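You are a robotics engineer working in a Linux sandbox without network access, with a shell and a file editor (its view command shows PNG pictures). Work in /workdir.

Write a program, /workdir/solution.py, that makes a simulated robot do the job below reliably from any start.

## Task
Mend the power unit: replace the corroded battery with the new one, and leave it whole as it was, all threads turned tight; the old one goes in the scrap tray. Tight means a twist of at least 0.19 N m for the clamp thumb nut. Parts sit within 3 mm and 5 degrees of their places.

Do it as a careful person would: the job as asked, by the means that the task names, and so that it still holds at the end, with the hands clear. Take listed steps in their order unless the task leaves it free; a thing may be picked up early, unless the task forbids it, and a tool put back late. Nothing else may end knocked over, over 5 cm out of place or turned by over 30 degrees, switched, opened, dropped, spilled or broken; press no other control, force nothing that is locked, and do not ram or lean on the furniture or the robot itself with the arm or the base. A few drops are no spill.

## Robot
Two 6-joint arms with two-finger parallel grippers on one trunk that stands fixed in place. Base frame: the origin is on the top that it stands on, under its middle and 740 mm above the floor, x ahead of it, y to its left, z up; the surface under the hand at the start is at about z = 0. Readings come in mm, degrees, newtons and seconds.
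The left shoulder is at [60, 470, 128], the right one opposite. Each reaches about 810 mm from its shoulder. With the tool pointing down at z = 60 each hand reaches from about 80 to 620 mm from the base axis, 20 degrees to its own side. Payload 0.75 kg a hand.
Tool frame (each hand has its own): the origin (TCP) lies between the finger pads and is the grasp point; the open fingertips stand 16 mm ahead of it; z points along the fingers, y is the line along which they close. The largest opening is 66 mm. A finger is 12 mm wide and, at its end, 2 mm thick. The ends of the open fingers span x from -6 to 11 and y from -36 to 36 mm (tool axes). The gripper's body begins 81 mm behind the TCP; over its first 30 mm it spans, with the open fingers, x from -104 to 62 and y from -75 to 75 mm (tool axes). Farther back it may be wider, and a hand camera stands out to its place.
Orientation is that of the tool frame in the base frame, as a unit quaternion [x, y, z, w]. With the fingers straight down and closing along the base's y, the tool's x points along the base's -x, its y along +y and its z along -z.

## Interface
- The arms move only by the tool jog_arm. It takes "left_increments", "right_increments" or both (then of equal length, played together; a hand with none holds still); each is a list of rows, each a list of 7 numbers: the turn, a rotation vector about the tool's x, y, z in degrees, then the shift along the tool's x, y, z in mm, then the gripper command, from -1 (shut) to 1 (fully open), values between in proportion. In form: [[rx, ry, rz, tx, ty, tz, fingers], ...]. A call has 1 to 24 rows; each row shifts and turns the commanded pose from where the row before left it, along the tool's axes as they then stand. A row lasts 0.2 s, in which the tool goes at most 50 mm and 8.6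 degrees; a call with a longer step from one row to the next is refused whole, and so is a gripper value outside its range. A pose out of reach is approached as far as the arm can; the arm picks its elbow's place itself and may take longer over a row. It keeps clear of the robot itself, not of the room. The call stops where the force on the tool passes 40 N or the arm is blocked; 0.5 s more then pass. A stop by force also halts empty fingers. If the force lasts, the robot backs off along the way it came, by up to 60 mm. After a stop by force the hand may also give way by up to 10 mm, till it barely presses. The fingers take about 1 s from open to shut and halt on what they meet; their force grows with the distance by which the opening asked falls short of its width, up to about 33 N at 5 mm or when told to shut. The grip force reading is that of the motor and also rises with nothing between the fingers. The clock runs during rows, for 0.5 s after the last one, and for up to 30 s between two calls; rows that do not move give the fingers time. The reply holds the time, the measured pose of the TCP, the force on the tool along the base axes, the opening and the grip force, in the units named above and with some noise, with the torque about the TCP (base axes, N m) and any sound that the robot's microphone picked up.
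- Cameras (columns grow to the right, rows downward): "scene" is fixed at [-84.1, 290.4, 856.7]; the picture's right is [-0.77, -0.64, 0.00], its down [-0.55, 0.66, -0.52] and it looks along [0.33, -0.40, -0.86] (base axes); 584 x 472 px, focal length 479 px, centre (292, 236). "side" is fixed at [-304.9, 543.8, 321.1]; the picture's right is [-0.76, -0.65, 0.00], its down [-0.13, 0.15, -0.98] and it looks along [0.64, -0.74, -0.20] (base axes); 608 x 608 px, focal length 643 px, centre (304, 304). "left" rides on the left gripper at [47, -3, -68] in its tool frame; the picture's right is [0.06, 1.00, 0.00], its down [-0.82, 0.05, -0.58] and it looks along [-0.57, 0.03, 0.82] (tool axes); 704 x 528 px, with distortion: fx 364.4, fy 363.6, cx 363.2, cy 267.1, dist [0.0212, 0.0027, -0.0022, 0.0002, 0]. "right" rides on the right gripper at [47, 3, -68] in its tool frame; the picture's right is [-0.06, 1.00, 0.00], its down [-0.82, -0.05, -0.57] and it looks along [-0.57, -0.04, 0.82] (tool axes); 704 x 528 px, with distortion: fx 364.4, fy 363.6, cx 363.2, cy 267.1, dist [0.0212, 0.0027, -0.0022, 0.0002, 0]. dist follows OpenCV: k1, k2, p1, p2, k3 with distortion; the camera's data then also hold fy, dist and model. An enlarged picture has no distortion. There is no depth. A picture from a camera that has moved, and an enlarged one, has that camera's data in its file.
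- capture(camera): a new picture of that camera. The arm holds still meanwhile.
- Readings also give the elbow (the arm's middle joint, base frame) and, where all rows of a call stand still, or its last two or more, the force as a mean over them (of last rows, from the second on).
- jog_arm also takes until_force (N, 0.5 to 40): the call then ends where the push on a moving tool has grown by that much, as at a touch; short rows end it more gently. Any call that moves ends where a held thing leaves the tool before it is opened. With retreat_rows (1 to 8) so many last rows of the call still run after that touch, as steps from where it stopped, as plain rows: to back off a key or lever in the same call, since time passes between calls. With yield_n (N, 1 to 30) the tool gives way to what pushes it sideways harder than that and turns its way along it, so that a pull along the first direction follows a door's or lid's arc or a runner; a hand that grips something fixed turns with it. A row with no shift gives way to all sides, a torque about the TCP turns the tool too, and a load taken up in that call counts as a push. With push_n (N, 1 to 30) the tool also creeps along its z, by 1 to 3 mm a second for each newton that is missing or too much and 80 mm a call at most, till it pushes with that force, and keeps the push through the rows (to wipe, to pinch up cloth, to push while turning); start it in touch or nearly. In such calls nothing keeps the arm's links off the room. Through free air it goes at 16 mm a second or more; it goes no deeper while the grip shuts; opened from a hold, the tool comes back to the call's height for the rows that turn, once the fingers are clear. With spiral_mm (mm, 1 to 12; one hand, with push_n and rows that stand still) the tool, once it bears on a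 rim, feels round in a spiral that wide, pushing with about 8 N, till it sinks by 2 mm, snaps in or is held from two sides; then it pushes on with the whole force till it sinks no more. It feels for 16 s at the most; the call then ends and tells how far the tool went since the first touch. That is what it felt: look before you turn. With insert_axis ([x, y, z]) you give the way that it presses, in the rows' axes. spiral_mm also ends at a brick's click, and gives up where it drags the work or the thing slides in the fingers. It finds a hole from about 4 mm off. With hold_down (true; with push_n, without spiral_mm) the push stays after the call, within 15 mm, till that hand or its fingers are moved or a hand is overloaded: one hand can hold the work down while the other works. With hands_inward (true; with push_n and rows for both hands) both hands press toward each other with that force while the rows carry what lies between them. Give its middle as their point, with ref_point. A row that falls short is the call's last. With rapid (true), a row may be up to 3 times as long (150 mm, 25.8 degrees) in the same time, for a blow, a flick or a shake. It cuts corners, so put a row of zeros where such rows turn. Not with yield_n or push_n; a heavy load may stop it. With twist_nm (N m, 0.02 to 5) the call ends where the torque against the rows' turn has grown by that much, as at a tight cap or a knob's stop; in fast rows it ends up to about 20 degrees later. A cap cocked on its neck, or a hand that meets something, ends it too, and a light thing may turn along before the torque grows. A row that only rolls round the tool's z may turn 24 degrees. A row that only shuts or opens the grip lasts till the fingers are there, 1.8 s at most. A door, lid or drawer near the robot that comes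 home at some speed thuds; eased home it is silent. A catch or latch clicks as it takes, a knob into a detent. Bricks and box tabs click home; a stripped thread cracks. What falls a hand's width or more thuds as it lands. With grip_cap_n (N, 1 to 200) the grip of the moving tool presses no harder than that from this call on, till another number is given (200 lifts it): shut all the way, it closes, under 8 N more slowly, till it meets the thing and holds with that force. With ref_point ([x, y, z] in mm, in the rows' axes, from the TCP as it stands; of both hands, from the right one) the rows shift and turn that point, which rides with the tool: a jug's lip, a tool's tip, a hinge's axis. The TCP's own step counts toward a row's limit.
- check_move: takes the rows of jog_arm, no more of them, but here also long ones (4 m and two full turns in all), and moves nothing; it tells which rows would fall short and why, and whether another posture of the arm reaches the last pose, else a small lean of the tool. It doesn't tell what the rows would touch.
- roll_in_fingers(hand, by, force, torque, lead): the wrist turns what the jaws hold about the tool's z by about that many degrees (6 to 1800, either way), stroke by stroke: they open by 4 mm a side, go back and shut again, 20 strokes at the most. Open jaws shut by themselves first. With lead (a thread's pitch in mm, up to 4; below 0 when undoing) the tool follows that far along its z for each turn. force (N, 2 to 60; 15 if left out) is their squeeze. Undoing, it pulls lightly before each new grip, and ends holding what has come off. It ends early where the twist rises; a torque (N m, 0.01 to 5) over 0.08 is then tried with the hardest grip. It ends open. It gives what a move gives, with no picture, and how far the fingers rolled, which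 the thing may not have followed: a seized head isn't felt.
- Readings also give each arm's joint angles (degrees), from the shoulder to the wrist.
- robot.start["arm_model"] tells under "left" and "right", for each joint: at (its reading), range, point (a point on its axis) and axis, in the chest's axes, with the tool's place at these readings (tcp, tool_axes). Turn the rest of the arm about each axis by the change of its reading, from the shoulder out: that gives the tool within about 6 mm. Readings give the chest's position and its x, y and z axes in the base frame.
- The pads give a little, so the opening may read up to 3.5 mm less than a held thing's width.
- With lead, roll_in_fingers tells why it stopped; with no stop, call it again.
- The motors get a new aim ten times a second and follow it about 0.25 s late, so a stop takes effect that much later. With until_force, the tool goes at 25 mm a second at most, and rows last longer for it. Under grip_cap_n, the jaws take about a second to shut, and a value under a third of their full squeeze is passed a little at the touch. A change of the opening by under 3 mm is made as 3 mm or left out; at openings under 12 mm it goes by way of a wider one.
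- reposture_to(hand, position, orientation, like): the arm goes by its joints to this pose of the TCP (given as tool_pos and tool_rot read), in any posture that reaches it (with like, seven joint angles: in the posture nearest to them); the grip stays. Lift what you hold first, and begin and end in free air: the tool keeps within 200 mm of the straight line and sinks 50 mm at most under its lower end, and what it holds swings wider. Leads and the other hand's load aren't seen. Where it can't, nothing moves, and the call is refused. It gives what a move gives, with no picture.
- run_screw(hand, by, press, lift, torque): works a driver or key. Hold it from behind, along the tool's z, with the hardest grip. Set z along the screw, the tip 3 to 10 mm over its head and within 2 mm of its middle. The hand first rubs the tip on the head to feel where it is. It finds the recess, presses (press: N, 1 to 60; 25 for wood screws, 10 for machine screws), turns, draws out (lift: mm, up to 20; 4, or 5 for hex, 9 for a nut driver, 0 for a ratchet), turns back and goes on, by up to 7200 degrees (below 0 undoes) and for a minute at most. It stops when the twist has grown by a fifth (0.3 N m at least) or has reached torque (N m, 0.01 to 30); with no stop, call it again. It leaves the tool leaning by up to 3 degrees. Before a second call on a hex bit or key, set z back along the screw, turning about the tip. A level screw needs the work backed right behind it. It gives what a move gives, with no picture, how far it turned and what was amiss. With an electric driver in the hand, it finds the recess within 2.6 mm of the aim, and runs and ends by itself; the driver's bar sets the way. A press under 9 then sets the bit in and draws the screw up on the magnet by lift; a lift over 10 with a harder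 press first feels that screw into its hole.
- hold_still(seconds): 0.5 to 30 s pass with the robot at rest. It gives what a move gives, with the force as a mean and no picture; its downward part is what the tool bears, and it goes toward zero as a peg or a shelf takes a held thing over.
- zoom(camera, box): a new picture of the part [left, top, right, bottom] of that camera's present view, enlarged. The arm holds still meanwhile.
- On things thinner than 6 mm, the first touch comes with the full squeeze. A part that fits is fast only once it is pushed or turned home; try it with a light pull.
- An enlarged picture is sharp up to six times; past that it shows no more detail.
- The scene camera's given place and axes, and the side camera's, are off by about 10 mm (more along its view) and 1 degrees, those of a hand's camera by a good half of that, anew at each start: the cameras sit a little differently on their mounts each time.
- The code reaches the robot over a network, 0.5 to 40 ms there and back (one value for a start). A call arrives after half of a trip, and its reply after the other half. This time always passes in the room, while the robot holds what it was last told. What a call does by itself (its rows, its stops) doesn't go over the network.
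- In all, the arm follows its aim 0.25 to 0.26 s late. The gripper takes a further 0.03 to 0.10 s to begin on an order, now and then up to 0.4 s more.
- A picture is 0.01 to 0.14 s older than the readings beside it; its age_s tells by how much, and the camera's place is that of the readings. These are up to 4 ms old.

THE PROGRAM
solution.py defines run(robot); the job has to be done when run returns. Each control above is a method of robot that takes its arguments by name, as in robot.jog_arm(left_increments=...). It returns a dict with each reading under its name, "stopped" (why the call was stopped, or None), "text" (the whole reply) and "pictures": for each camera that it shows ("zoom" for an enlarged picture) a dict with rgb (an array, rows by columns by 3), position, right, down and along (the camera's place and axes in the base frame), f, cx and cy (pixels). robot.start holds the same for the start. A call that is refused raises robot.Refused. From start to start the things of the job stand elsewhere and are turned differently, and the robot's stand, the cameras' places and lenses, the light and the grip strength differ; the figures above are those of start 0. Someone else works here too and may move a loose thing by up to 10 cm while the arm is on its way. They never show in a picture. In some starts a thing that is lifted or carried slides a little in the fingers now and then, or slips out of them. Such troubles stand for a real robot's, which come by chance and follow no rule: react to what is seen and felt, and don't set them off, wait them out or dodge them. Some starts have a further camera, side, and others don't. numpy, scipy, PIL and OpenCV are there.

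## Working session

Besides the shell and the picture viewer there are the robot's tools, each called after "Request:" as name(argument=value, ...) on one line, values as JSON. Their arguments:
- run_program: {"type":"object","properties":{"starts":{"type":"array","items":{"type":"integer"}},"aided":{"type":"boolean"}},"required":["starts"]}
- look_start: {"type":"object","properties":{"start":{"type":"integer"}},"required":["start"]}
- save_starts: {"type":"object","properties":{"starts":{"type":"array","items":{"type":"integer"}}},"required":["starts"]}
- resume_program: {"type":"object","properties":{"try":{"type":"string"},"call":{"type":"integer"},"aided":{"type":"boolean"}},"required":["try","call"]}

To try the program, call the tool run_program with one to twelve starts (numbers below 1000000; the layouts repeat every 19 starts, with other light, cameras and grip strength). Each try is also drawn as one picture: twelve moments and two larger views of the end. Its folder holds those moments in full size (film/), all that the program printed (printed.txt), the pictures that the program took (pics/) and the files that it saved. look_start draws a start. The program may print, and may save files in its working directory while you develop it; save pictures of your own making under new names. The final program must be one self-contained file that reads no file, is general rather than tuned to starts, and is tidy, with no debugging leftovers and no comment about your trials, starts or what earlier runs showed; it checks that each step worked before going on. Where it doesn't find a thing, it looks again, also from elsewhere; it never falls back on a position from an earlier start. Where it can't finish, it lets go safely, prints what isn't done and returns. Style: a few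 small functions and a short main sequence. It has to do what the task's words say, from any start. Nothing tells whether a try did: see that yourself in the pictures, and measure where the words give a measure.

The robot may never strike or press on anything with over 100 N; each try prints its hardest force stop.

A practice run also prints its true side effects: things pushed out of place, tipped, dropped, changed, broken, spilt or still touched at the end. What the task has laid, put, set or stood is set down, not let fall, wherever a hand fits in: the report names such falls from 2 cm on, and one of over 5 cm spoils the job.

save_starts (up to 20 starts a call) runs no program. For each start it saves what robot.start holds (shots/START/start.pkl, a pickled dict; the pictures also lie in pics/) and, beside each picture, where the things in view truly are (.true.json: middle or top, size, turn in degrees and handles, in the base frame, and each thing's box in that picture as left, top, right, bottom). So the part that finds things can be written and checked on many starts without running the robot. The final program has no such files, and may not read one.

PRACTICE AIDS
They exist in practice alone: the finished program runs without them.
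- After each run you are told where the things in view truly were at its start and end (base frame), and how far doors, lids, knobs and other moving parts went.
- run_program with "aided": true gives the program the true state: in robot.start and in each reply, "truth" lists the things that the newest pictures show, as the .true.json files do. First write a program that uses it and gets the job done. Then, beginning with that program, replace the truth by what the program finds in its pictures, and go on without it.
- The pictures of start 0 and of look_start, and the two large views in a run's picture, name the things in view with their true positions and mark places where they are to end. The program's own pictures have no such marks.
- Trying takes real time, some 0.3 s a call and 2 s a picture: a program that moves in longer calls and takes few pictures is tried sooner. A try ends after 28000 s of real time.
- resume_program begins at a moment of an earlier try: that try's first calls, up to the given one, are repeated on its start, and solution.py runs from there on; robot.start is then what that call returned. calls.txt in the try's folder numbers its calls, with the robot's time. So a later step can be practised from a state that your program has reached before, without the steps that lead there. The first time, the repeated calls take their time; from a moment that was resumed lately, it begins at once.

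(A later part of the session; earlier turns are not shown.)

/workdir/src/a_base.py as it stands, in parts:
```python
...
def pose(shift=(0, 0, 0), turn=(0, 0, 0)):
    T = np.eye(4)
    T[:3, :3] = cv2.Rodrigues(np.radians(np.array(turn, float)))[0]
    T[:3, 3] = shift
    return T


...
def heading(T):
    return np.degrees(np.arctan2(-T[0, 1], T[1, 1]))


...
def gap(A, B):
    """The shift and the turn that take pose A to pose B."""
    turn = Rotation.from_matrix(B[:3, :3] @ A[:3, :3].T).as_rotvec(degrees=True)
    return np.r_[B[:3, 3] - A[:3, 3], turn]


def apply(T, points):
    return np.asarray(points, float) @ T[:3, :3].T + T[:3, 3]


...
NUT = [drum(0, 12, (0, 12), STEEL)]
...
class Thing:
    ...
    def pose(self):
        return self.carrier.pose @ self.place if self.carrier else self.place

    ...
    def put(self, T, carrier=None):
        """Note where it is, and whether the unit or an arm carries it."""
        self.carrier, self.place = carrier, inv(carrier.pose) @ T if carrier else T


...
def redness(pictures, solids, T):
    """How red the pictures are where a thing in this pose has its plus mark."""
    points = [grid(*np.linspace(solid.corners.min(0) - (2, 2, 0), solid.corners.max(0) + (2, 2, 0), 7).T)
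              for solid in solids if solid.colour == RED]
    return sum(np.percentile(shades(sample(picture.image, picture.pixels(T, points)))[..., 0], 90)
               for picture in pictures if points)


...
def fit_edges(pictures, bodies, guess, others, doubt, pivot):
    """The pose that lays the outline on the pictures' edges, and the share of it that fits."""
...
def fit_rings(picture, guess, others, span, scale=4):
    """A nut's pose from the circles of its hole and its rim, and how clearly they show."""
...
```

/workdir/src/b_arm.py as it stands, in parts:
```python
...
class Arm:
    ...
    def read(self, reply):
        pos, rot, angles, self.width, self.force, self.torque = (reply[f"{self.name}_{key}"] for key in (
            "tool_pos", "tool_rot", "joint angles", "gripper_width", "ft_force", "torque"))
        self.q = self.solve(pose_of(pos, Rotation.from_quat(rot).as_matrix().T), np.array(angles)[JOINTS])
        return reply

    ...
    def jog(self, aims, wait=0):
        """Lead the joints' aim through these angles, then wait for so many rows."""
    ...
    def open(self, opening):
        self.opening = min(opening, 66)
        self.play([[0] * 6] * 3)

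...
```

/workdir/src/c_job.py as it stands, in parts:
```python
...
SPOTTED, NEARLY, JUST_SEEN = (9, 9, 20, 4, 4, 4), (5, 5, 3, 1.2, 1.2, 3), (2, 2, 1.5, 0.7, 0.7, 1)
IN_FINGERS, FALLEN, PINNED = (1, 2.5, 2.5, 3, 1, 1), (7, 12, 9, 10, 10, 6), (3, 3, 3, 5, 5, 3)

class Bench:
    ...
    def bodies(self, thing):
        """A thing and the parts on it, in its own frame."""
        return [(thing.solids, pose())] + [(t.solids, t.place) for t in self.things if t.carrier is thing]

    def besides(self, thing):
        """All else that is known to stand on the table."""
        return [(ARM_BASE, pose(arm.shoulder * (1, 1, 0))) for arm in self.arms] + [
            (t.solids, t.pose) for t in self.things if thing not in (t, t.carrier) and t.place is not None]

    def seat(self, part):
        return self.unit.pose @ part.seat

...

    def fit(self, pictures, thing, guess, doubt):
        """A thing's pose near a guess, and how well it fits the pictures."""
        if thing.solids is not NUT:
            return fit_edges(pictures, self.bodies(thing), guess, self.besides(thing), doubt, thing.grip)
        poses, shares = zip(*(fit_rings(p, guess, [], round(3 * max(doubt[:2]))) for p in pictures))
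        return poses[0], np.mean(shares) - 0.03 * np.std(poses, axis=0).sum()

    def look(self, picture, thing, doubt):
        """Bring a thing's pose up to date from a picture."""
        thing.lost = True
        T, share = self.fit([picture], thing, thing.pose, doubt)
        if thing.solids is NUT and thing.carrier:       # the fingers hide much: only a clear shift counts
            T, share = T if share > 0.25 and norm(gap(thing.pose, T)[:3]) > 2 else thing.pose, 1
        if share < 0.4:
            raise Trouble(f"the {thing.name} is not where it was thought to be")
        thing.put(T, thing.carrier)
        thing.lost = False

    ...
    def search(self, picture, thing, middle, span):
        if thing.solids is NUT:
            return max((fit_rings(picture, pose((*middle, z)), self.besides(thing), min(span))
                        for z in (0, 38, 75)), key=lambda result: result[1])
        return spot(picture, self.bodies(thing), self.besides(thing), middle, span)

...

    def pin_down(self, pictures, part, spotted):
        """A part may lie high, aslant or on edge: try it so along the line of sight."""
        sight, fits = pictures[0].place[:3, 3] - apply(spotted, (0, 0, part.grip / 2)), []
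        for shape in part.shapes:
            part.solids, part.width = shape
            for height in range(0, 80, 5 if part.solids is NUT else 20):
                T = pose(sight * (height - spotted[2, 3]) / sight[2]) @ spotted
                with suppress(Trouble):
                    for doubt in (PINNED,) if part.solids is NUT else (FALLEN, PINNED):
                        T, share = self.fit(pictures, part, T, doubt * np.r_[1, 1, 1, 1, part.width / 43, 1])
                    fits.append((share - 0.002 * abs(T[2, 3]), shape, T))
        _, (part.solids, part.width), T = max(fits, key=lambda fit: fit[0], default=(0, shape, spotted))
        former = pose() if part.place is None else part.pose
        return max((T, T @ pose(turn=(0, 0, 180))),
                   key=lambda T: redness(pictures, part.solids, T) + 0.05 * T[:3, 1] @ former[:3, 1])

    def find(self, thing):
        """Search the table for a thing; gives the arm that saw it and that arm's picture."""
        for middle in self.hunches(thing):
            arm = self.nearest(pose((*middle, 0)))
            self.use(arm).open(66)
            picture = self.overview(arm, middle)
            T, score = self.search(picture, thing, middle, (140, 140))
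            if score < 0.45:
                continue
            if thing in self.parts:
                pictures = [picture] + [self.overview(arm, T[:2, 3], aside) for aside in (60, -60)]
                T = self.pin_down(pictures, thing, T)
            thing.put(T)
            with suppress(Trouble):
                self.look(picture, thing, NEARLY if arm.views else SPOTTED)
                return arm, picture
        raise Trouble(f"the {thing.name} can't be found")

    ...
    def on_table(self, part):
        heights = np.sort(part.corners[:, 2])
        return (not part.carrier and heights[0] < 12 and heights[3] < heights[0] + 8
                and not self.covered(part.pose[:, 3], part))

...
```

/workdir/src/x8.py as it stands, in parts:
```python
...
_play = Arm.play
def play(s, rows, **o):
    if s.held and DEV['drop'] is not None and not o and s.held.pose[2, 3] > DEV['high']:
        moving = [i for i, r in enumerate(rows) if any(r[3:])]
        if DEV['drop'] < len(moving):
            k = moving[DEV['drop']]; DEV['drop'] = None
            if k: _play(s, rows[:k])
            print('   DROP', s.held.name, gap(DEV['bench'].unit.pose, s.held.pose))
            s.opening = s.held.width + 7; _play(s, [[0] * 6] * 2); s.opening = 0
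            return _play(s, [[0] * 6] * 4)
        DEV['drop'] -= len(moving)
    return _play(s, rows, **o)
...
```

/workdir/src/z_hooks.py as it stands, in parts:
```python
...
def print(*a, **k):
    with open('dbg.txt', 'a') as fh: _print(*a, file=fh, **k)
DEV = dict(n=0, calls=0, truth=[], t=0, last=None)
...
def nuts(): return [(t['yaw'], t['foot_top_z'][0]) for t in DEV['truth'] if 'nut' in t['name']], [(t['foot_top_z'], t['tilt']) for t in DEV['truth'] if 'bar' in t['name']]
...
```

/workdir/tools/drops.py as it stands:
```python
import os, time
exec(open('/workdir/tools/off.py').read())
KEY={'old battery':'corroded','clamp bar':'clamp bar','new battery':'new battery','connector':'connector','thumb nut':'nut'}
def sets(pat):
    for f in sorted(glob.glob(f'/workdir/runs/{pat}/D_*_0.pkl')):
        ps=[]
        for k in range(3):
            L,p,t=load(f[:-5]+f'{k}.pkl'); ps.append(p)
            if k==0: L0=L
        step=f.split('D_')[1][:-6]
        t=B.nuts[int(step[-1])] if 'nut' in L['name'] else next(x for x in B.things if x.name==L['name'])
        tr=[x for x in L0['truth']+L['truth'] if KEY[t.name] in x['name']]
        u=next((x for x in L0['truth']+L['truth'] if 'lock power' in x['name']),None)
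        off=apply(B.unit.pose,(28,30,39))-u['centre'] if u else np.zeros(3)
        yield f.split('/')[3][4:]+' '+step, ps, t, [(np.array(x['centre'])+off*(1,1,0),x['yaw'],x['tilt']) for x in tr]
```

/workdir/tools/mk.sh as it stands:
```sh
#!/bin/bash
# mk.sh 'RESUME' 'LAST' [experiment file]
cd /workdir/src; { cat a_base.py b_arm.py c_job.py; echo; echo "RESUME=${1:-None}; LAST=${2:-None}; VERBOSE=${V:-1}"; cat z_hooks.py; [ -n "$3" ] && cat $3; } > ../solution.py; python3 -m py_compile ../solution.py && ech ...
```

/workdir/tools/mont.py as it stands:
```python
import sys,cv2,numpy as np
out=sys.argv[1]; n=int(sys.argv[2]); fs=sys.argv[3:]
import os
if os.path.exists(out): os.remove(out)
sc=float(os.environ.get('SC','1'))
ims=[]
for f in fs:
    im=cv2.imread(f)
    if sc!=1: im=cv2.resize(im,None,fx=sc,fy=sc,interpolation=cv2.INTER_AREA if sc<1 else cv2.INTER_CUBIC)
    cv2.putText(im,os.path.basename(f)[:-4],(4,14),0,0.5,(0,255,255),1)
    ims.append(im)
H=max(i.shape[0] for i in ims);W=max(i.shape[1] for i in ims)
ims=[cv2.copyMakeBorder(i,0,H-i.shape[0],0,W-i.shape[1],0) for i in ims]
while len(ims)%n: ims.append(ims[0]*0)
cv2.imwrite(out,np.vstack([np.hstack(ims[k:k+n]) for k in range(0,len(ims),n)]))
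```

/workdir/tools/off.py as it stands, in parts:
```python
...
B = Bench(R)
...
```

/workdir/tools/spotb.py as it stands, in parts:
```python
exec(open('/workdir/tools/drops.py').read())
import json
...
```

```bash
cd /workdir && sed -n '/pin D_014/,/== conn/p' runs/070_start3/dbg.txt | cut -c1-220; sed -n '/== nut0/,/== nut1/p' runs/070_start3/dbg.txt | cut -c1-200; sed -n '/#505/,/== NUT1/p' runs/070_start3/dbg.txt | cut -c1-200
```

```text
   pin D_014 new battery [393. 122.   0.] -> [396.4 128.7   1.3   1.8  -9.4  62. ]  [385 121  28]y-28t0 1
  L015 #50 new batte q0.59 d [-0.9 -0.1 -0.9 -0.   0.4  0.6] at [396.2 128.    0.3   1.5  -9.1  62.6] [385 121  28]y-28t0
== fetch call 50
   place new battery [-82.3 129.6  -0. ] 0.0 s
  L016 #53 new batte q0.59 d [ 0.4  0.1 -0.4  2.1  0.6 -1.2] at [396.3 128.4  -0.1   3.1  -7.4  61.6] [385 121  28]y-28t0
  L017 #61 new batte q0.71 d [-5.   1.8 -0.7  0.8 -0.1  0.1] at [392.4 124.8  -0.7   0.8   0.3  61.7] [385 121  28]y-28t0
   hold left 42.8 [ 0.  -0.8 49.2]
  L018 #71 new batte q0.77 d [ 1.3 -1.2 -1.4  0.  -1.2 -0. ] at [392.2 127.1   6.3   1.8  -0.9  61.7] [384 123  35]y-28t1
  L019 #75 new batte q0.79 d [ 0.2  0.6 -4.   1.  -0.3 -0.1] at [190.6   1.5  27.9   1.3  -0.3   0.1] [181   1  56]y-90t2
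   lower [ 1.4  0.1 -0.3 -0.1 -0.2  0.1] F [0.7, -1.5, 9.8]
   let go new battery [-80.7 129.6  -7.3  -0.1  -0.2   0.1]
== conn call 86
== nut0 call 119
   place thumb nut [ -52.3 -130.3    0. ] 0.3 s
  L024 #123 power uni q0.93 d [-1.1  0.5  0.3 -0.   0.  -0.2] at [ 271.2 -129.2    0.1    0.1   -0.1   -0.3] [ 291 -100   39]y-90t0
   settle right 13 [ 3.   4.9 -0.3  1.3 -1.1  0.2] [-0.   2.5  2.5 -0.3 -2.5  0.2] [0.1 0.9 0.5 0.  0.4 0.2]
  L025 #138 power uni q0.90 d [ 0.2  0.3  0.1 -0.1 -0.1  0.1] at [ 271.4 -128.8    0.2    0.1   -0.2   -0.2] [ 291 -100   39]y-90t0
   settle right 13 [ 4.1  4.4 -0.5  1.4 -0.9  0.3] [ 0.1  2.5  2.5 -0.4 -2.5  0.1] [0.2 0.9 0.4 0.1 0.4 0.3]
   settle right 13 [ 3.1  5.9 -0.2  1.6 -0.9 -0.3] [ 0.1  2.5  2.5 -0.3 -2.5  0.1] [0.1 0.9 0.4 0.1 0.4 0.3]
    #168 jog_arm  ['stopped in row 4 (right hand): the held thing left the tool; the commanded pose is now the measured one']
  !! #168 stopped in row 4 (right hand): the held thing left the tool; the commanded pose is now the measured one < play play twist twist stroke unscrew pick_up
Trouble: stopped in row 4 (right hand): the held thing left the tool; the commanded pose is now the measured one
   place thumb nut [ -51.4 -131.2    0. ] 0.3 s
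  L026 #174 power uni q0.93 d [ 0.4 -0.7 -0.3  0.1  0.   0. ] at [ 271.8 -129.6   -0.1    0.2   -0.2   -0.2] [ 291 -101   39]y-90t0
  L027 #178 power uni q0.92 d [-0.3  0.2  0.  -0.1  0.   0.1] at [ 271.5 -129.4   -0.1    0.    -0.2   -0.1] [ 291 -101   39]y-90t0
    tw #185 -165 [ 271.9 -197.4   91. ] 24.0 0.0 [(-90.0, 69.0), (-123.0, 70.0)] [([59.0, 69.0], 0)]
    tw #191 -165 [ 272.4 -197.4   91.7] 23.2 0.0 [(-90.0, 69.0), (-154.0, 71.0)] [([59.0, 69.0], 0)]
    tw #197 -165 [ 271.5 -197.7   92.3] 22.8 -0.06 [(-90.0, 69.0), (177.0, 72.0)] [([59.0, 69.0], 0)]
    tw #202 -165 [ 272.7 -196.6   92.5] 22.8 -0.02 [(-90.0, 69.0), (145.0, 73.0)] [([59.0, 69.0], 0)]
    tw #209 -165 [ 272.1 -197.3   94.9] 22.8 -0.03 [(-90.0, 69.0), (111.0, 73.0)] [([59.0, 69.0], 0)]
    tw #214 -165 [ 272.4 -197.1   95.4] 22.8 0.02 [(-90.0, 69.0), (75.0, 74.0)] [([59.0, 69.0], 0)]
   gives False [2.1, 3.4, 0.2]
    tw #228 -165 [ 271.1 -197.8   95.3] 23.2 0.03 [(-90.0, 69.0), (41.0, 75.0)] [([59.0, 69.0], 0)]
   gives True [1.6, 3.4, -1.6]
   hold right 23.2 [ 0.  0. 20.]
  L028 #236 thumb nut q0.63 d [-0.7  0.   0.   0.   0.  -0. ] at [ 271.8 -197.3  108.1   -0.1    1.  -144.2] [263 -63  75]y-90t0 [ 263 -198  114]y41t1
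  L029 #239 thumb nut q0.38 d [-0.  -0.7 -0.   0.  -0.   0. ] at [ 218.  -261.3   34.6   -0.     0.1   -0.4] [263 -63  75]y-90t0 [ 210 -263   40]y-85t0
   lower [ 0.2  0.3  0.2 -0.  -0.   0.1] F [-2.3, -3.0, 15.3]
   let go thumb nut [-51.  -62.3 -68.6  -0.1   0.1  -0. ]
== nut1 call 248
    #505 jog_arm  ['stopped in row 6 (right hand): the held thing left the tool; the commanded pose is now the measured one']
  !! #505 the part has slipped out of the fingers < play play jog move travel line_up insert
Trouble: the part has slipped out of the fingers
   spot [ 269.9 -130.5] [ 203.9 -154.5  177. ] 0.88
   pin D_061 clamp bar [ 203.9 -154.5    0. ] -> [ 204.  -153.6    1.    -0.9   -6.3   -3.2]  [ 195 -154   10]y-93t135 2
  L062 #516 clamp bar q0.92 d [ 0.  -0.1  0.9  0.  -0.4  0.2] at [ 203.9 -153.6    1.9   -0.9   -6.6   -2.9] [ 195 -154   10]y-93t135
   place clamp bar [-131.8  -70.2    0. ] 0.3 s
   roomy [  0.  -36.8   0.    0.    0.    0. ] 30 -4.7 5.1
  L063 #520 clamp bar q0.87 d [-0.3  1.   2.2  0.3 -0.   0.1] at [ 203.4 -152.5    4.    -0.6   -6.7   -2.9] [ 195 -154   10]y-93t135
  L064 #524 clamp bar q0.86 d [-0.5  1.4  6.  -0.2 -0.1  0. ] at [ 203.  -151.1    6.    -0.2   -0.1   -2.9] [ 195 -154   10]y-93t135
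   hold right 17.6 [ -0.  -37.6  17.3]
  L065 #530 clamp bar q0.61 d [-0.8 -0.2  4.5 -0.2  0.  -0.3] at [ 204.7 -149.4   17.3   -0.2    0.    -2.9] [ 197 -152   23]y-93t135
  L066 #534 clamp bar q0.77 d [ 0.   0.5  0.1  0.   0.1 -0.1] at [ 140.  -201.4   32.2   -0.3    0.3   -0.2] [ 133 -205   37]y-90t135
   lower [ 0.5  0.1  5.2 -0.2 -0.2 -0. ] F [-1.4, -3.6, 22.7]
   let go clamp bar [-131.   -70.   -53.7   -0.4    0.    -0. ]
  L067 #545 clamp bar q0.98 d [-4.6 -1.6  1.7 -0.9 -0.1  0.4] at [ 135.9 -201.5    1.7   -0.9   -0.1    0.3] [ 133 -204   10]y-90t135
  L068 #550 clamp bar q1.00 d [ 0.  -0.2  1.2 -0.4 -0.   0. ] at [ 135.9 -201.7    1.2   -0.4   -0.     0.3] [ 133 -204   10]y-90t135
   hold right 16.8 [ 0.  0. 18.]
  L069 #558 clamp bar q0.94 d [-0.1  0.6  0.7 -0.6  0.  -0.1] at [ 134.  -200.1   17.4   -0.6    0.     0.4] [ 126 -203   22]y-90t180
  L070 #561 clamp bar q0.77 d [ 0.1 -0.4 -0.4  0.5  0.   0.1] at [ 271.  -129.9  101.5    0.7    0.1    0.3] [ 262 -130  106]y-90t179
  L071 #561 power uni q0.83 d [-0.  -0.2  0.2 -0.1  0.2  0. ] at [ 271.8 -130.    -0.     0.1   -0.    -0. ] [ 291 -101   39]y-90t0
  L072 #565 power uni q0.87 d [0.  0.4 0.3 0.  0.3 0. ] at [ 271.8 -129.6    0.3    0.1    0.2   -0. ] [ 291 -101   39]y-90t0
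   dip 9 True [ 0.8  0.7 17.6  0.2 -0.2 -0.2] [ 264 -129   82]y-90t180
   lower [ 0.7  0.6 17.5  0.2 -0.2  0. ] F [-2.1, -4.2, 15.0]
  L073 #578 clamp bar q0.77 d [-0.  -0.3 -0.1 -0.2  0.  -0. ] at [ 272.8 -130.2  101.7    0.2    0.    -0.1] [ 263 -130  107]y-90t180
  L074 #578 power uni q0.83 d [ 0.1 -0.  -0.3 -0.1  0.  -0.1] at [ 271.9 -129.6    0.    -0.     0.2   -0.1] [ 291 -101   39]y-90t0
  L075 #582 power uni q0.80 d [ 0.2  0.1  0.1  0.  -0.1  0.1] at [ 272.2 -129.5    0.2    0.     0.2    0. ] [ 291 -101   39]y-90t0
   dip 9 True [ 0.8  0.9 17.8  0.3 -0.3 -0.1] [ 264 -129   82]y-90t180
    #587 jog_arm  ['the right tool went since the first touch: [-1.8, -2.5, -18.6]', 'stopped in row 3 (right hand): it sank and bears again, or is held from two sides; the commanded pose is now the m
  !! #587 stopped in row 3 (right hand): it sank and bears again, or is held from two sides; the commanded pose is now the measured one < play play feel_around insert put_in persist experiment
    #588 jog_arm  ["stopped in row 3 (right hand): the force on the tool changed by as much as was asked; the commanded pose now lies on the row's line, as far along as the tool got"]
  !! #588 stopped in row 3 (right hand): the force on the tool changed by as much as was asked; the commanded pose now lies on the row's line, as far along as the tool got < play play feel_around inse
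   dip 1 False [ 0.1 -0.3 -0.9  1.2 -1.2  0.3] [ 263 -130   64]y-90t180
   lower [-0.  -0.3 -0.9  0.3 -0.1  0.2] F [-3.1, -7.2, 19.7]
   let go clamp bar [ 0.  -0.2 -0.9  0.3 -0.1  0.2]
  L076 #597 power uni q0.86 d [ 0.  -0.2 -0.1 -0.1  0.  -0.1] at [ 272.2 -129.7    0.1   -0.     0.2   -0.1] [ 291 -101   39]y-90t0
  L077 #597 clamp bar q0.99 d [ 0.4 -0.9  1.  -0.  -0.  -0.2] at [ 272.7 -130.7   59.3    0.3   -0.    -0. ] [ 263 -130   64]y-90t180
== NUT1 call 597
```

```bash
cd /workdir && SC=0.6 python3 tools/mont.py /tmp/a.png 3 runs/070_start3/D_014_{0,1,2}.jpg runs/070_start3/D_061_{0,1,2}.jpg
```

```text
(no output)
```

View /tmp/a.png

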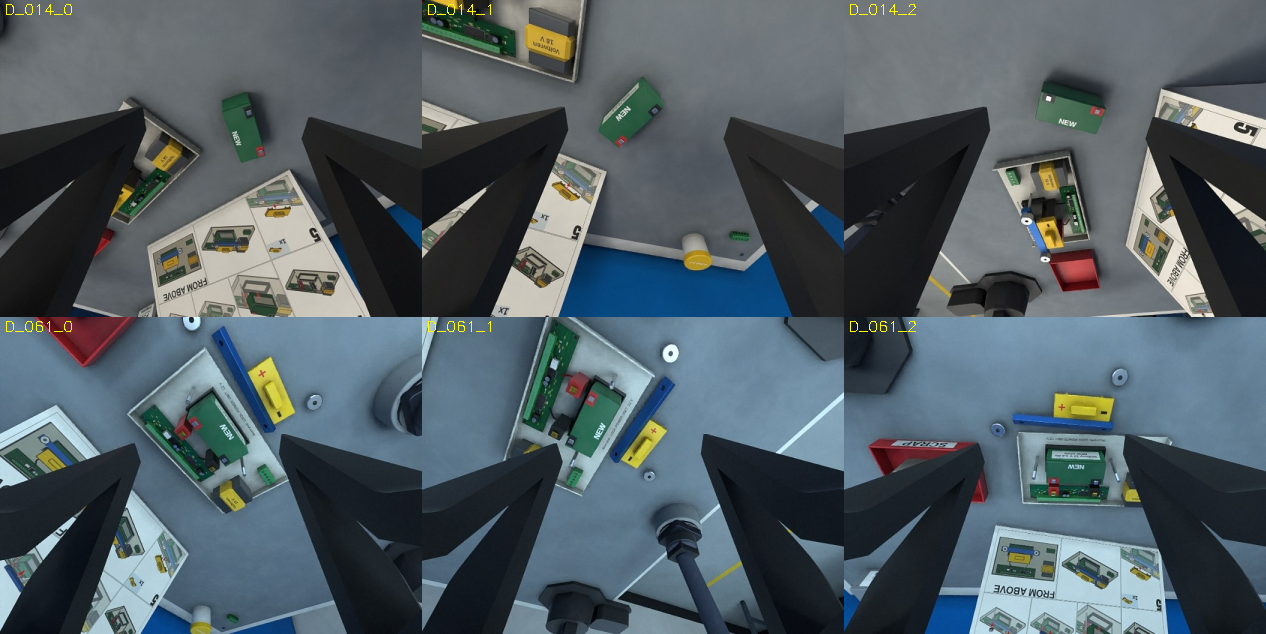

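```bash
cd /workdir && python3 - <<'E'
s=open('src/c_job.py').read()
def sub(a,b,n=1):
    global s
    assert s.count(a)>=1,a
    s=s.replace(a,b,n)
a=s.index('    def fit(self'); b=s.index('    def look(')
s=s[:a]+'''    def fit(self, pictures, thing, guess, doubt):
        """A thing's pose near a guess, and how well it fits the pictures."""
        if thing.solids is NUT:
            return fit_rings(pictures[0], guess, [], round(3 * max(doubt[:2])))
        with suppress(Trouble):
            return fit_edges(pictures, self.bodies(thing), guess, self.besides(thing), doubt, thing.grip)
        return guess, 0

'''+s[b:]
a=s.index('    def pin_down(self'); b=s.index('    def find(')
s=s[:a]+'''    def chances(self, pictures, part, spotted):
        """Poses along the line of sight that a part may have: flat, or raised and aslant."""
        sight = pictures[0].place[:3, 3] - apply(spotted, (0, 0, part.grip / 2))
        yield self.fit(pictures[:1], part, spotted, NEARLY)[0]
        for height in range(0, 80, 5 if part.solids is NUT else 20):
            T = pose(sight * (height - spotted[2, 3]) / sight[2]) @ spotted
            for doubt in () if part.solids is NUT else FALLEN:
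                T = self.fit(pictures, part, T, np.r_[1, 1, 1, 1, part.width / 43, 1] * doubt)[0]
            yield T

    def pin_down(self, pictures, part, spotted):
        """The pose that all pictures agree on; the plus mark tells which way round it is."""
        fits = []
        for shape in part.shapes:
            part.solids, part.width = shape
            for T in self.chances(pictures, part, spotted):
                poses, shares = zip(*(self.fit([picture], part, T, JUST_SEEN) for picture in pictures))
                fits.append((np.mean(shares) - 0.02 * np.std(poses, axis=0).sum(), shape, poses[0]))
        _, (part.solids, part.width), T = max(fits, key=lambda fit: fit[0])
        former = pose() if part.place is None else part.pose
        return max((T, T @ pose(turn=(0, 0, 180))),
                   key=lambda T: redness(pictures, part.solids, T) + 0.05 * T[:3, 1] @ former[:3, 1])

'''+s[b:]
sub('''IN_FINGERS, FALLEN, PINNED = (1, 2.5, 2.5, 3, 1, 1), (7, 12, 9, 10, 10, 6), (3, 3, 3, 5, 5, 3)''','''IN_FINGERS, FALLEN = (1, 2.5, 2.5, 3, 1, 1), ((7, 12, 9, 10, 10, 6), (3, 3, 3, 5, 5, 3))''')
open('src/c_job.py','w').write(s)
s=open('src/x8.py').read()
sub("return _play(s, [[0] * 6] * 4)","s.aim = s.q; _play(s, [[0] * 6] * 4); s.jog([s.q]); return ''")
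sub("s.held.pose[2, 3] > DEV['high']","s.held.pose[2, 3] > DEV['high'] and norm(gap(DEV['bench'].seat(s.held), s.held.pose)[:3]) > 9")
open('src/x8.py','w').write(s)
s=open('tools/drops.py').read()
sub("t=B.nuts[int(step[-1])] if 'nut' in L['name'] else","t=(B.nuts[int(step[-1])] if step[0] in 'nN' else B.nuts[0]) if 'nut' in L['name'] else")
sub("        tr=[x","        if t.place is None: t.place=pose(next(x for x in L['truth'] if 'new batt' in x['name'])['centre'])\n        tr=[x")
open('tools/drops.py','w').write(s)
E
cat > /tmp/d6.py <<'E'
exec(open('/workdir/tools/drops.py').read())
for name,ps,t,tr in sets(sys.argv[1]):
    t0=time.time(); t.solids,t.width=t.shapes[0]
    if not tr: continue
    T,score=B.search(ps[0],t,t.pose[:2,3],(140,140))
    if score>.45:
        G=B.pin_down(ps,t,T); t.put(G)
        G,q=B.fit(ps[:1],t,G,NEARLY); t.put(G)
    else: G,q=T,0
    c=np.vstack([s.corners for s in t.solids]); mid=np.array([0,0,c[:,2].max()/2])
    x=min(tr,key=lambda x:norm(x[0]-apply(G,mid)))
    print(f'{name:13s} {t.name[:5]} s{score:.2f} q{q:.2f} err',apply(G,mid)-x[0],'yaw',round((heading(G)-90-x[1]+180)%360-180),'tilt',round(np.degrees(np.arccos(G[2,2]))),x[2],'z',x[0][2],'edge' if t.on_edge else '','table' if B.on_table(t) else '', round(time.time()-t0))
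    t.solids,t.width=t.shapes[0]
E
export OMP_NUM_THREADS=1; (python3 /tmp/d6.py '070*' > /tmp/o1.txt 2>&1 &) ; python3 /tmp/d6.py '068*' | grep -v q0.00; cat /tmp/o1.txt
```

```text
start0 BAR    clamp s0.83 q0.91 err [ 1.5 -0.3 -1.5] yaw 1 tilt 5 0 z 64.0   4
start0 NUT1   thumb s0.69 q0.63 err [-1.7 -1.7  0. ] yaw 36 tilt 0 0 z 81.0   4
start1 bar    clamp s0.80 q0.85 err [-3.6  4.3 -1.7] yaw -2 tilt 1 0 z 5.0  table 4
start1 conn   conne s0.83 q1.00 err [-5.1  9.6 -0. ] yaw -1 tilt 4 0 z 13.0  table 2
start1 fetch  new b s0.60 q0.72 err [-1.9  0.9 -0.2] yaw -1 tilt 1 0 z 28.0  table 3
start1 nut1   thumb s0.65 q0.73 err [-0.4  0.5 -1. ] yaw 51 tilt 0 20 z 82.0   3
start10 nut0  thumb s0.68 q0.66 err [-3.3  1.3  0. ] yaw 52 tilt 0 0 z 81.0   3
start10 old   old b s0.66 q0.46 err [-3.7  2.7 -2. ] yaw 0 tilt 2 0 z 28.0  table 3
start11 bar   clamp s0.89 q0.71 err [ 2.9 -3.7  1.5] yaw 2 tilt 0 0 z 5.0  table 4
start11 old   old b s0.57 q0.98 err [ 3.8 -2.2 -3.5] yaw 1 tilt 1 0 z 32.0   2
start15 nut0  thumb s0.73 q0.73 err [-1.3 -1.8  0. ] yaw -86 tilt 0 180 z 6.0  table 4
start15 old   old b s0.57 q0.63 err [ 0.1 -2.9 -0.4] yaw 0 tilt 7 7 z 40.0   3
start2 BAR    clamp s0.89 q0.77 err [ 1.8 -1.3 -0.4] yaw 0 tilt 1 180 z 5.0  table 4
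start2 CONN   conne s0.76 q0.75 err [1.  0.2 0.4] yaw 0 tilt 1 0 z 72.0   2
start2 NUT1   thumb s0.82 q0.82 err [-0.3 -0.8  0. ] yaw 43 tilt 0 180 z 6.0  table 3
start3 bar    clamp s0.88 q0.86 err [ 0.1 -0.5 -1. ] yaw 0 tilt 3 0 z 64.0   3
start3 nut0   thumb s0.65 q0.65 err [ 0.3 -1.2  1. ] yaw -67 tilt 0 0 z 30.0   4
start3 nut1   thumb s0.70 q0.71 err [-0.3 -0.9  0. ] yaw 68 tilt 0 0 z 81.0   4
start3 old    old b s0.59 q0.38 err [-2.1 -1.1  2.2] yaw -1 tilt 20 23 z 44.0   3
start4 bar    clamp s0.90 q0.93 err [-0.5 -2.3 -0.5] yaw 1 tilt 5 0 z 5.0  table 4
start6 NEW    new b s0.69 q0.90 err [-0.3  1.5 -2.9] yaw -1 tilt 19 20 z 46.0   3
start7 nut0   thumb s0.67 q0.67 err [-1.6 -1.1  0. ] yaw 41 tilt 0 0 z 81.0   3
start7 old    old b s0.62 q0.44 err [-2.9  0.5 -0.3] yaw -2 tilt 4 0 z 28.0  table 2
start0 014    new b s0.68 q0.70 err [-4.  -0.1  0.7] yaw 2 tilt 1 0 z 28.0  table 3
start0 046    new b s0.68 q0.53 err [ 3.1 -4.6  0.2] yaw 3 tilt 1 0 z 28.0  table 3
start0 059    clamp s0.84 q0.77 err [ 1.  -1.1 -1.5] yaw 1 tilt 1 0 z 64.0   3
start0 088    conne s0.82 q1.00 err [ 4.4 -2.5 -2.6] yaw 2 tilt 1 0 z 13.0  table 2
start3 014    new b s0.73 q0.66 err [-1.2  0.8 -2. ] yaw 0 tilt 1 0 z 28.0  table 3
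start3 056    clamp s0.91 q1.00 err [-0.6  0.5  0.1] yaw 0 tilt 0 0 z 5.0  table 4
start3 061    clamp s0.88 q0.94 err [-0.3 -0.7 -3.1] yaw 0 tilt 7 135 z 10.0  table 3
```

```bash
cd /workdir && grep -h "new batte" runs/06[47]*/dbg.txt | grep -E "L01[2-5]" | awk '{print $5}' | sort | head -8 | tr '\n' ' '; sed -i 's/^SEED = .*/SEED = 1; SKIP = (); CHANCE = dict(fetch=.3, conn=.3, nut0=.35, nut1=.35, bar=.5, old=.9, NEW=.3, BAR=.5, NUT1=.3, NUT0=.3, CONN=.3)/' src/x8.py && sed -i 's/s.aim = s.q; _play(s, \[\[0\] \* 6\] \* 4); s.jog(\[s.q\]); return ..$/return _play(s, [[0] * 6] * 4)/' src/x8.py && grep -n "return _play" src/x8.py && tools/mk.sh None None x8.py
```

```text
q0.49 q0.53 q0.59 q0.61 q0.62 q0.63 q0.63 q0.63 11:            return _play(s, [[0] * 6] * 4)
13:    return _play(s, rows, **o)
built
```

Request:
run_program(starts=[1,2,4,7,10,12,15,16], aided=true)

```text
start 1: the program ran to its end; ended at 1123 s after 603 calls; force stops 0; side effects: none; picture: runs/071_start1/film.png
truly, at the start (base frame, mm): new battery middle [435.0, 88.0, 28.0], turned 110.0 degrees; battery clamp bar middle [263.0, -80.0, 64.0], turned -90.0 degrees; clamp thumb nut middle [263.0, -12.0, 75.0], turned -90.0 degrees; clamp thumb nut middle [263.0, -148.0, 75.0], turned -90.0 degrees; battery connector middle [292.0, -80.0, 72.0], turned -90.0 degrees; corroded battery middle [263.0, -80.0, 35.0], turned -90.0 degrees; scrap tray top [301.0, -340.0, 4.0], turned -90.0 degrees; lock power unit middle [291.0, -50.0, 39.0], turned -90.0 degrees; scrap tray middle [301.0, -340.0, 15.0], turned -90.0 degrees; leaflet middle [643.0, -8.0, 133.0], turned -89.0 degrees
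truly, at the end (base frame, mm): new battery middle [169.0, 27.0, 31.0], turned 29.0 degrees; battery clamp bar middle [110.0, -147.0, 5.0], turned 0.0 degrees; clamp thumb nut middle [123.0, -90.0, 6.0], turned 168.0 degrees; clamp thumb nut middle [213.0, -207.0, 6.0], turned -112.0 degrees; battery connector middle [171.0, -79.0, 13.0], turned -90.0 degrees; corroded battery middle [272.0, -75.0, 60.0], turned -9.0 degrees; scrap tray top [301.0, -340.0, 4.0], turned -90.0 degrees; scrap tray middle [301.0, -340.0, 15.0], turned -90.0 degrees
NOT DONE old 603

start 2: the program ran to its end; ended at 1043 s after 598 calls; force stops 0; side effects: none; picture: runs/071_start2/film.png
truly, at the start (base frame, mm): new battery middle [262.0, 190.0, 28.0], turned 36.0 degrees; battery clamp bar middle [213.0, -80.0, 64.0], turned -90.0 degrees; clamp thumb nut middle [213.0, -12.0, 75.0], turned -90.0 degrees; clamp thumb nut middle [213.0, -148.0, 75.0], turned -90.0 degrees; battery connector middle [242.0, -80.0, 72.0], turned -90.0 degrees; corroded battery middle [213.0, -80.0, 35.0], turned -90.0 degrees; scrap tray top [251.0, -340.0, 4.0], turned -90.0 degrees; lock power unit middle [241.0, -50.0, 39.0], turned -90.0 degrees; leaflet middle [567.0, 17.0, 133.0], turned -85.0 degrees; scrap tray middle [251.0, -340.0, 15.0], turned -90.0 degrees; product box middle [646.0, -570.0, 30.0], turned -93.0 degrees
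truly, at the end (base frame, mm): new battery middle [271.0, -468.0, 28.0], turned -5.0 degrees; battery clamp bar middle [80.0, -260.0, 5.0], turned -90.0 degrees; clamp thumb nut middle [70.0, -139.0, 6.0], turned -16.0 degrees; clamp thumb nut middle [141.0, -258.0, 6.0], turned -114.0 degrees; battery connector middle [122.0, -189.0, 13.0], turned -90.0 degrees; corroded battery middle [200.0, -94.0, 41.0], turned -123.0 degrees; scrap tray top [251.0, -340.0, 4.0], turned -90.0 degrees; lock power unit middle [240.0, -51.0, 39.0], turned -90.0 degrees; scrap tray middle [251.0, -340.0, 15.0], turned -90.0 degrees; leaflet middle [567.0, 17.0, 133.0], turned -85.0 degrees; terminal block middle [586.0, 530.0, 8.0], turned -83.0 degrees; sealed screw tub middle [646.0, 430.0, 32.0], turned -86.0 degrees
NOT DONE old 598

start 4: the program ran to its end; ended at 1169 s after 623 calls; force stops 0; side effects: pu old was dropped, not set down; picture: runs/071_start4/film.png
truly, at the start (base frame, mm): new battery middle [397.0, 210.0, 28.0], turned -33.0 degrees; battery clamp bar middle [263.0, -30.0, 64.0], turned -90.0 degrees; clamp thumb nut middle [263.0, 38.0, 75.0], turned -90.0 degrees; clamp thumb nut middle [263.0, -98.0, 75.0], turned -90.0 degrees; battery connector middle [292.0, -30.0, 72.0], turned -90.0 degrees; corroded battery middle [263.0, -30.0, 35.0], turned -90.0 degrees; scrap tray top [301.0, -290.0, 4.0], turned -90.0 degrees; lock power unit middle [291.0, 0.0, 39.0], turned -90.0 degrees; scrap tray middle [301.0, -290.0, 15.0], turned -90.0 degrees; leaflet middle [597.0, -112.0, 133.0], turned -94.0 degrees
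truly, at the end (base frame, mm): 
NOT DONE old 623

start 7: the program ran to its end; ended at 690 s after 385 calls; force stops 0; side effects: none; picture: runs/071_start7/film.png
truly, at the start (base frame, mm): new battery middle [249.0, 99.0, 28.0], turned 137.0 degrees; battery clamp bar middle [213.0, -180.0, 64.0], turned -90.0 degrees; clamp thumb nut middle [213.0, -112.0, 75.0], turned -90.0 degrees; clamp thumb nut middle [213.0, -248.0, 75.0], turned -90.0 degrees; battery connector middle [242.0, -180.0, 72.0], turned -90.0 degrees; corroded battery middle [213.0, -180.0, 35.0], turned -90.0 degrees; scrap tray top [251.0, -440.0, 4.0], turned -90.0 degrees; scrap tray middle [251.0, -440.0, 15.0], turned -90.0 degrees; terminal block middle [586.0, 430.0, 8.0], turned -83.0 degrees; sealed screw tub middle [646.0, 330.0, 32.0], turned -86.0 degrees; lock power unit middle [241.0, -150.0, 39.0], turned -90.0 degrees; leaflet middle [524.0, -150.0, 133.0], turned -94.0 degrees
truly, at the end (base frame, mm): new battery middle [148.0, 17.0, 28.0], turned 0.0 degrees; battery clamp bar middle [213.0, -180.0, 64.0], turned -90.0 degrees; clamp thumb nut middle [122.0, -120.0, 12.0], turned 17.0 degrees; clamp thumb nut middle [120.0, -253.0, 6.0], turned -86.0 degrees; battery connector middle [127.0, -184.0, 13.0], turned -88.0 degrees; corroded battery middle [213.0, -180.0, 35.0], turned -90.0 degrees; scrap tray top [251.0, -440.0, 4.0], turned -90.0 degrees; lock power unit middle [241.0, -150.0, 39.0], turned -90.0 degrees; leaflet middle [524.0, -150.0, 133.0], turned -94.0 degrees; scrap tray middle [251.0, -440.0, 15.0], turned -90.0 degrees; terminal block middle [586.0, 430.0, 8.0], turned -83.0 degrees
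NOT DONE nut1 385

start 10: the program ran to its end; ended at 739 s after 408 calls; force stops 2, the hardest at 44 N; side effects: pu chassis is still touched; picture: runs/071_start10/film.png
truly, at the start (base frame, mm): new battery middle [341.0, 100.0, 28.0], turned 102.0 degrees; battery clamp bar middle [263.0, -180.0, 64.0], turned -90.0 degrees; clamp thumb nut middle [263.0, -112.0, 75.0], turned -90.0 degrees; clamp thumb nut middle [263.0, -248.0, 75.0], turned -90.0 degrees; battery connector middle [292.0, -180.0, 72.0], turned -90.0 degrees; corroded battery middle [263.0, -180.0, 35.0], turned -90.0 degrees; scrap tray top [301.0, -440.0, 4.0], turned -90.0 degrees; terminal block middle [636.0, 430.0, 8.0], turned -83.0 degrees; scrap tray middle [301.0, -440.0, 15.0], turned -90.0 degrees; sealed screw tub middle [696.0, 330.0, 32.0], turned -86.0 degrees; leaflet middle [543.0, -189.0, 133.0], turned -91.0 degrees; lock power unit middle [291.0, -150.0, 39.0], turned -90.0 degrees
truly, at the end (base frame, mm): new battery middle [173.0, 0.0, 28.0], turned -91.0 degrees; battery clamp bar middle [262.0, -10.0, 25.0], turned 84.0 degrees; clamp thumb nut middle [222.0, -118.0, 13.0], turned -26.0 degrees; clamp thumb nut middle [218.0, -309.0, 6.0], turned -83.0 degrees; battery connector middle [167.0, -179.0, 13.0], turned -92.0 degrees; corroded battery middle [250.0, -197.0, 56.0], turned -174.0 degrees; scrap tray top [301.0, -440.0, 4.0], turned -90.0 degrees; lock power unit middle [276.0, -157.0, 39.0], turned -87.0 degrees; leaflet middle [543.0, -189.0, 133.0], turned -91.0 degrees; scrap tray middle [301.0, -440.0, 15.0], turned -90.0 degrees; terminal block middle [636.0, 430.0, 8.0], turned -83.0 degrees
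NOT DONE nut1 408

start 12: the program ran to its end; ended at 1052 s after 540 calls; force stops 0; side effects: pu leaflet is still touched; pu old was dropped, not set down; picture: runs/071_start12/film.png
truly, at the start (base frame, mm): new battery middle [122.0, 203.0, 28.0], turned -137.0 degrees; battery clamp bar middle [163.0, -30.0, 64.0], turned -90.0 degrees; clamp thumb nut middle [163.0, 38.0, 75.0], turned -90.0 degrees; clamp thumb nut middle [163.0, -98.0, 75.0], turned -90.0 degrees; battery connector middle [192.0, -30.0, 72.0], turned -90.0 degrees; corroded battery middle [163.0, -30.0, 35.0], turned -90.0 degrees; scrap tray top [201.0, -290.0, 4.0], turned -90.0 degrees; leaflet middle [473.0, 38.0, 133.0], turned -77.0 degrees; lock power unit middle [191.0, 0.0, 39.0], turned -90.0 degrees; scrap tray middle [201.0, -290.0, 15.0], turned -90.0 degrees
truly, at the end (base frame, mm): 
NOT DONE old 540

start 15: the program ran to its end; ended at 1387 s after 906 calls; force stops 0; side effects: none; picture: runs/071_start15/film.png
truly, at the start (base frame, mm): new battery middle [398.0, 220.0, 28.0], turned 93.0 degrees; battery clamp bar middle [263.0, -130.0, 64.0], turned -90.0 degrees; clamp thumb nut middle [263.0, -62.0, 75.0], turned -90.0 degrees; clamp thumb nut middle [263.0, -198.0, 75.0], turned -90.0 degrees; battery connector middle [292.0, -130.0, 72.0], turned -90.0 degrees; corroded battery middle [263.0, -130.0, 35.0], turned -90.0 degrees; scrap tray top [301.0, -390.0, 4.0], turned -90.0 degrees; lock power unit middle [291.0, -100.0, 39.0], turned -90.0 degrees; scrap tray middle [301.0, -390.0, 15.0], turned -90.0 degrees; leaflet middle [574.0, -145.0, 133.0], turned -105.0 degrees
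truly, at the end (base frame, mm): new battery middle [264.0, -132.0, 34.0], turned -89.0 degrees; battery clamp bar middle [264.0, -132.0, 64.0], turned -89.0 degrees; clamp thumb nut middle [263.0, -64.0, 75.0], turned 95.0 degrees; clamp thumb nut middle [264.0, -200.0, 75.0], turned -27.0 degrees; battery connector middle [293.0, -132.0, 72.0], turned -90.0 degrees; corroded battery middle [305.0, -392.0, 32.0], turned 89.0 degrees; scrap tray middle [301.0, -390.0, 15.0], turned -90.0 degrees

start 16: the program ran to its end; ended at 1739 s after 858 calls; force stops 0; side effects: pu scrap was pushed out of place; pu old was dropped, not set down; picture: runs/071_start16/film.png
truly, at the start (base frame, mm): new battery middle [389.0, 221.0, 28.0], turned -83.0 degrees; battery clamp bar middle [213.0, 20.0, 64.0], turned -90.0 degrees; clamp thumb nut middle [213.0, 88.0, 75.0], turned -90.0 degrees; clamp thumb nut middle [213.0, -48.0, 75.0], turned -90.0 degrees; battery connector middle [242.0, 20.0, 72.0], turned -90.0 degrees; corroded battery middle [213.0, 20.0, 35.0], turned -90.0 degrees; scrap tray top [251.0, -240.0, 4.0], turned -90.0 degrees; leaflet middle [522.0, -68.0, 133.0], turned -84.0 degrees; lock power unit middle [241.0, 50.0, 39.0], turned -90.0 degrees; scrap tray middle [251.0, -240.0, 15.0], turned -90.0 degrees
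truly, at the end (base frame, mm): new battery middle [389.0, 221.0, 28.0], turned -83.0 degrees; battery clamp bar middle [79.0, 164.0, 5.0], turned -90.0 degrees; clamp thumb nut middle [216.0, 210.0, 6.0], turned -162.0 degrees; clamp thumb nut middle [167.0, -109.0, 6.0], turned -102.0 degrees; battery connector middle [120.0, 97.0, 13.0], turned -90.0 degrees; corroded battery middle [345.0, -130.0, 28.0], turned -143.0 degrees; scrap tray top [188.0, -312.0, 4.0], turned -82.0 degrees; scrap tray middle [188.0, -312.0, 15.0], turned -82.0 degrees; lock power unit middle [241.0, 50.0, 39.0], turned -90.0 degrees; product box middle [646.0, -470.0, 30.0], turned -93.0 degrees; sealed screw tub middle [646.0, 530.0, 32.0], turned -86.0 degrees
NOT DONE old 858
```

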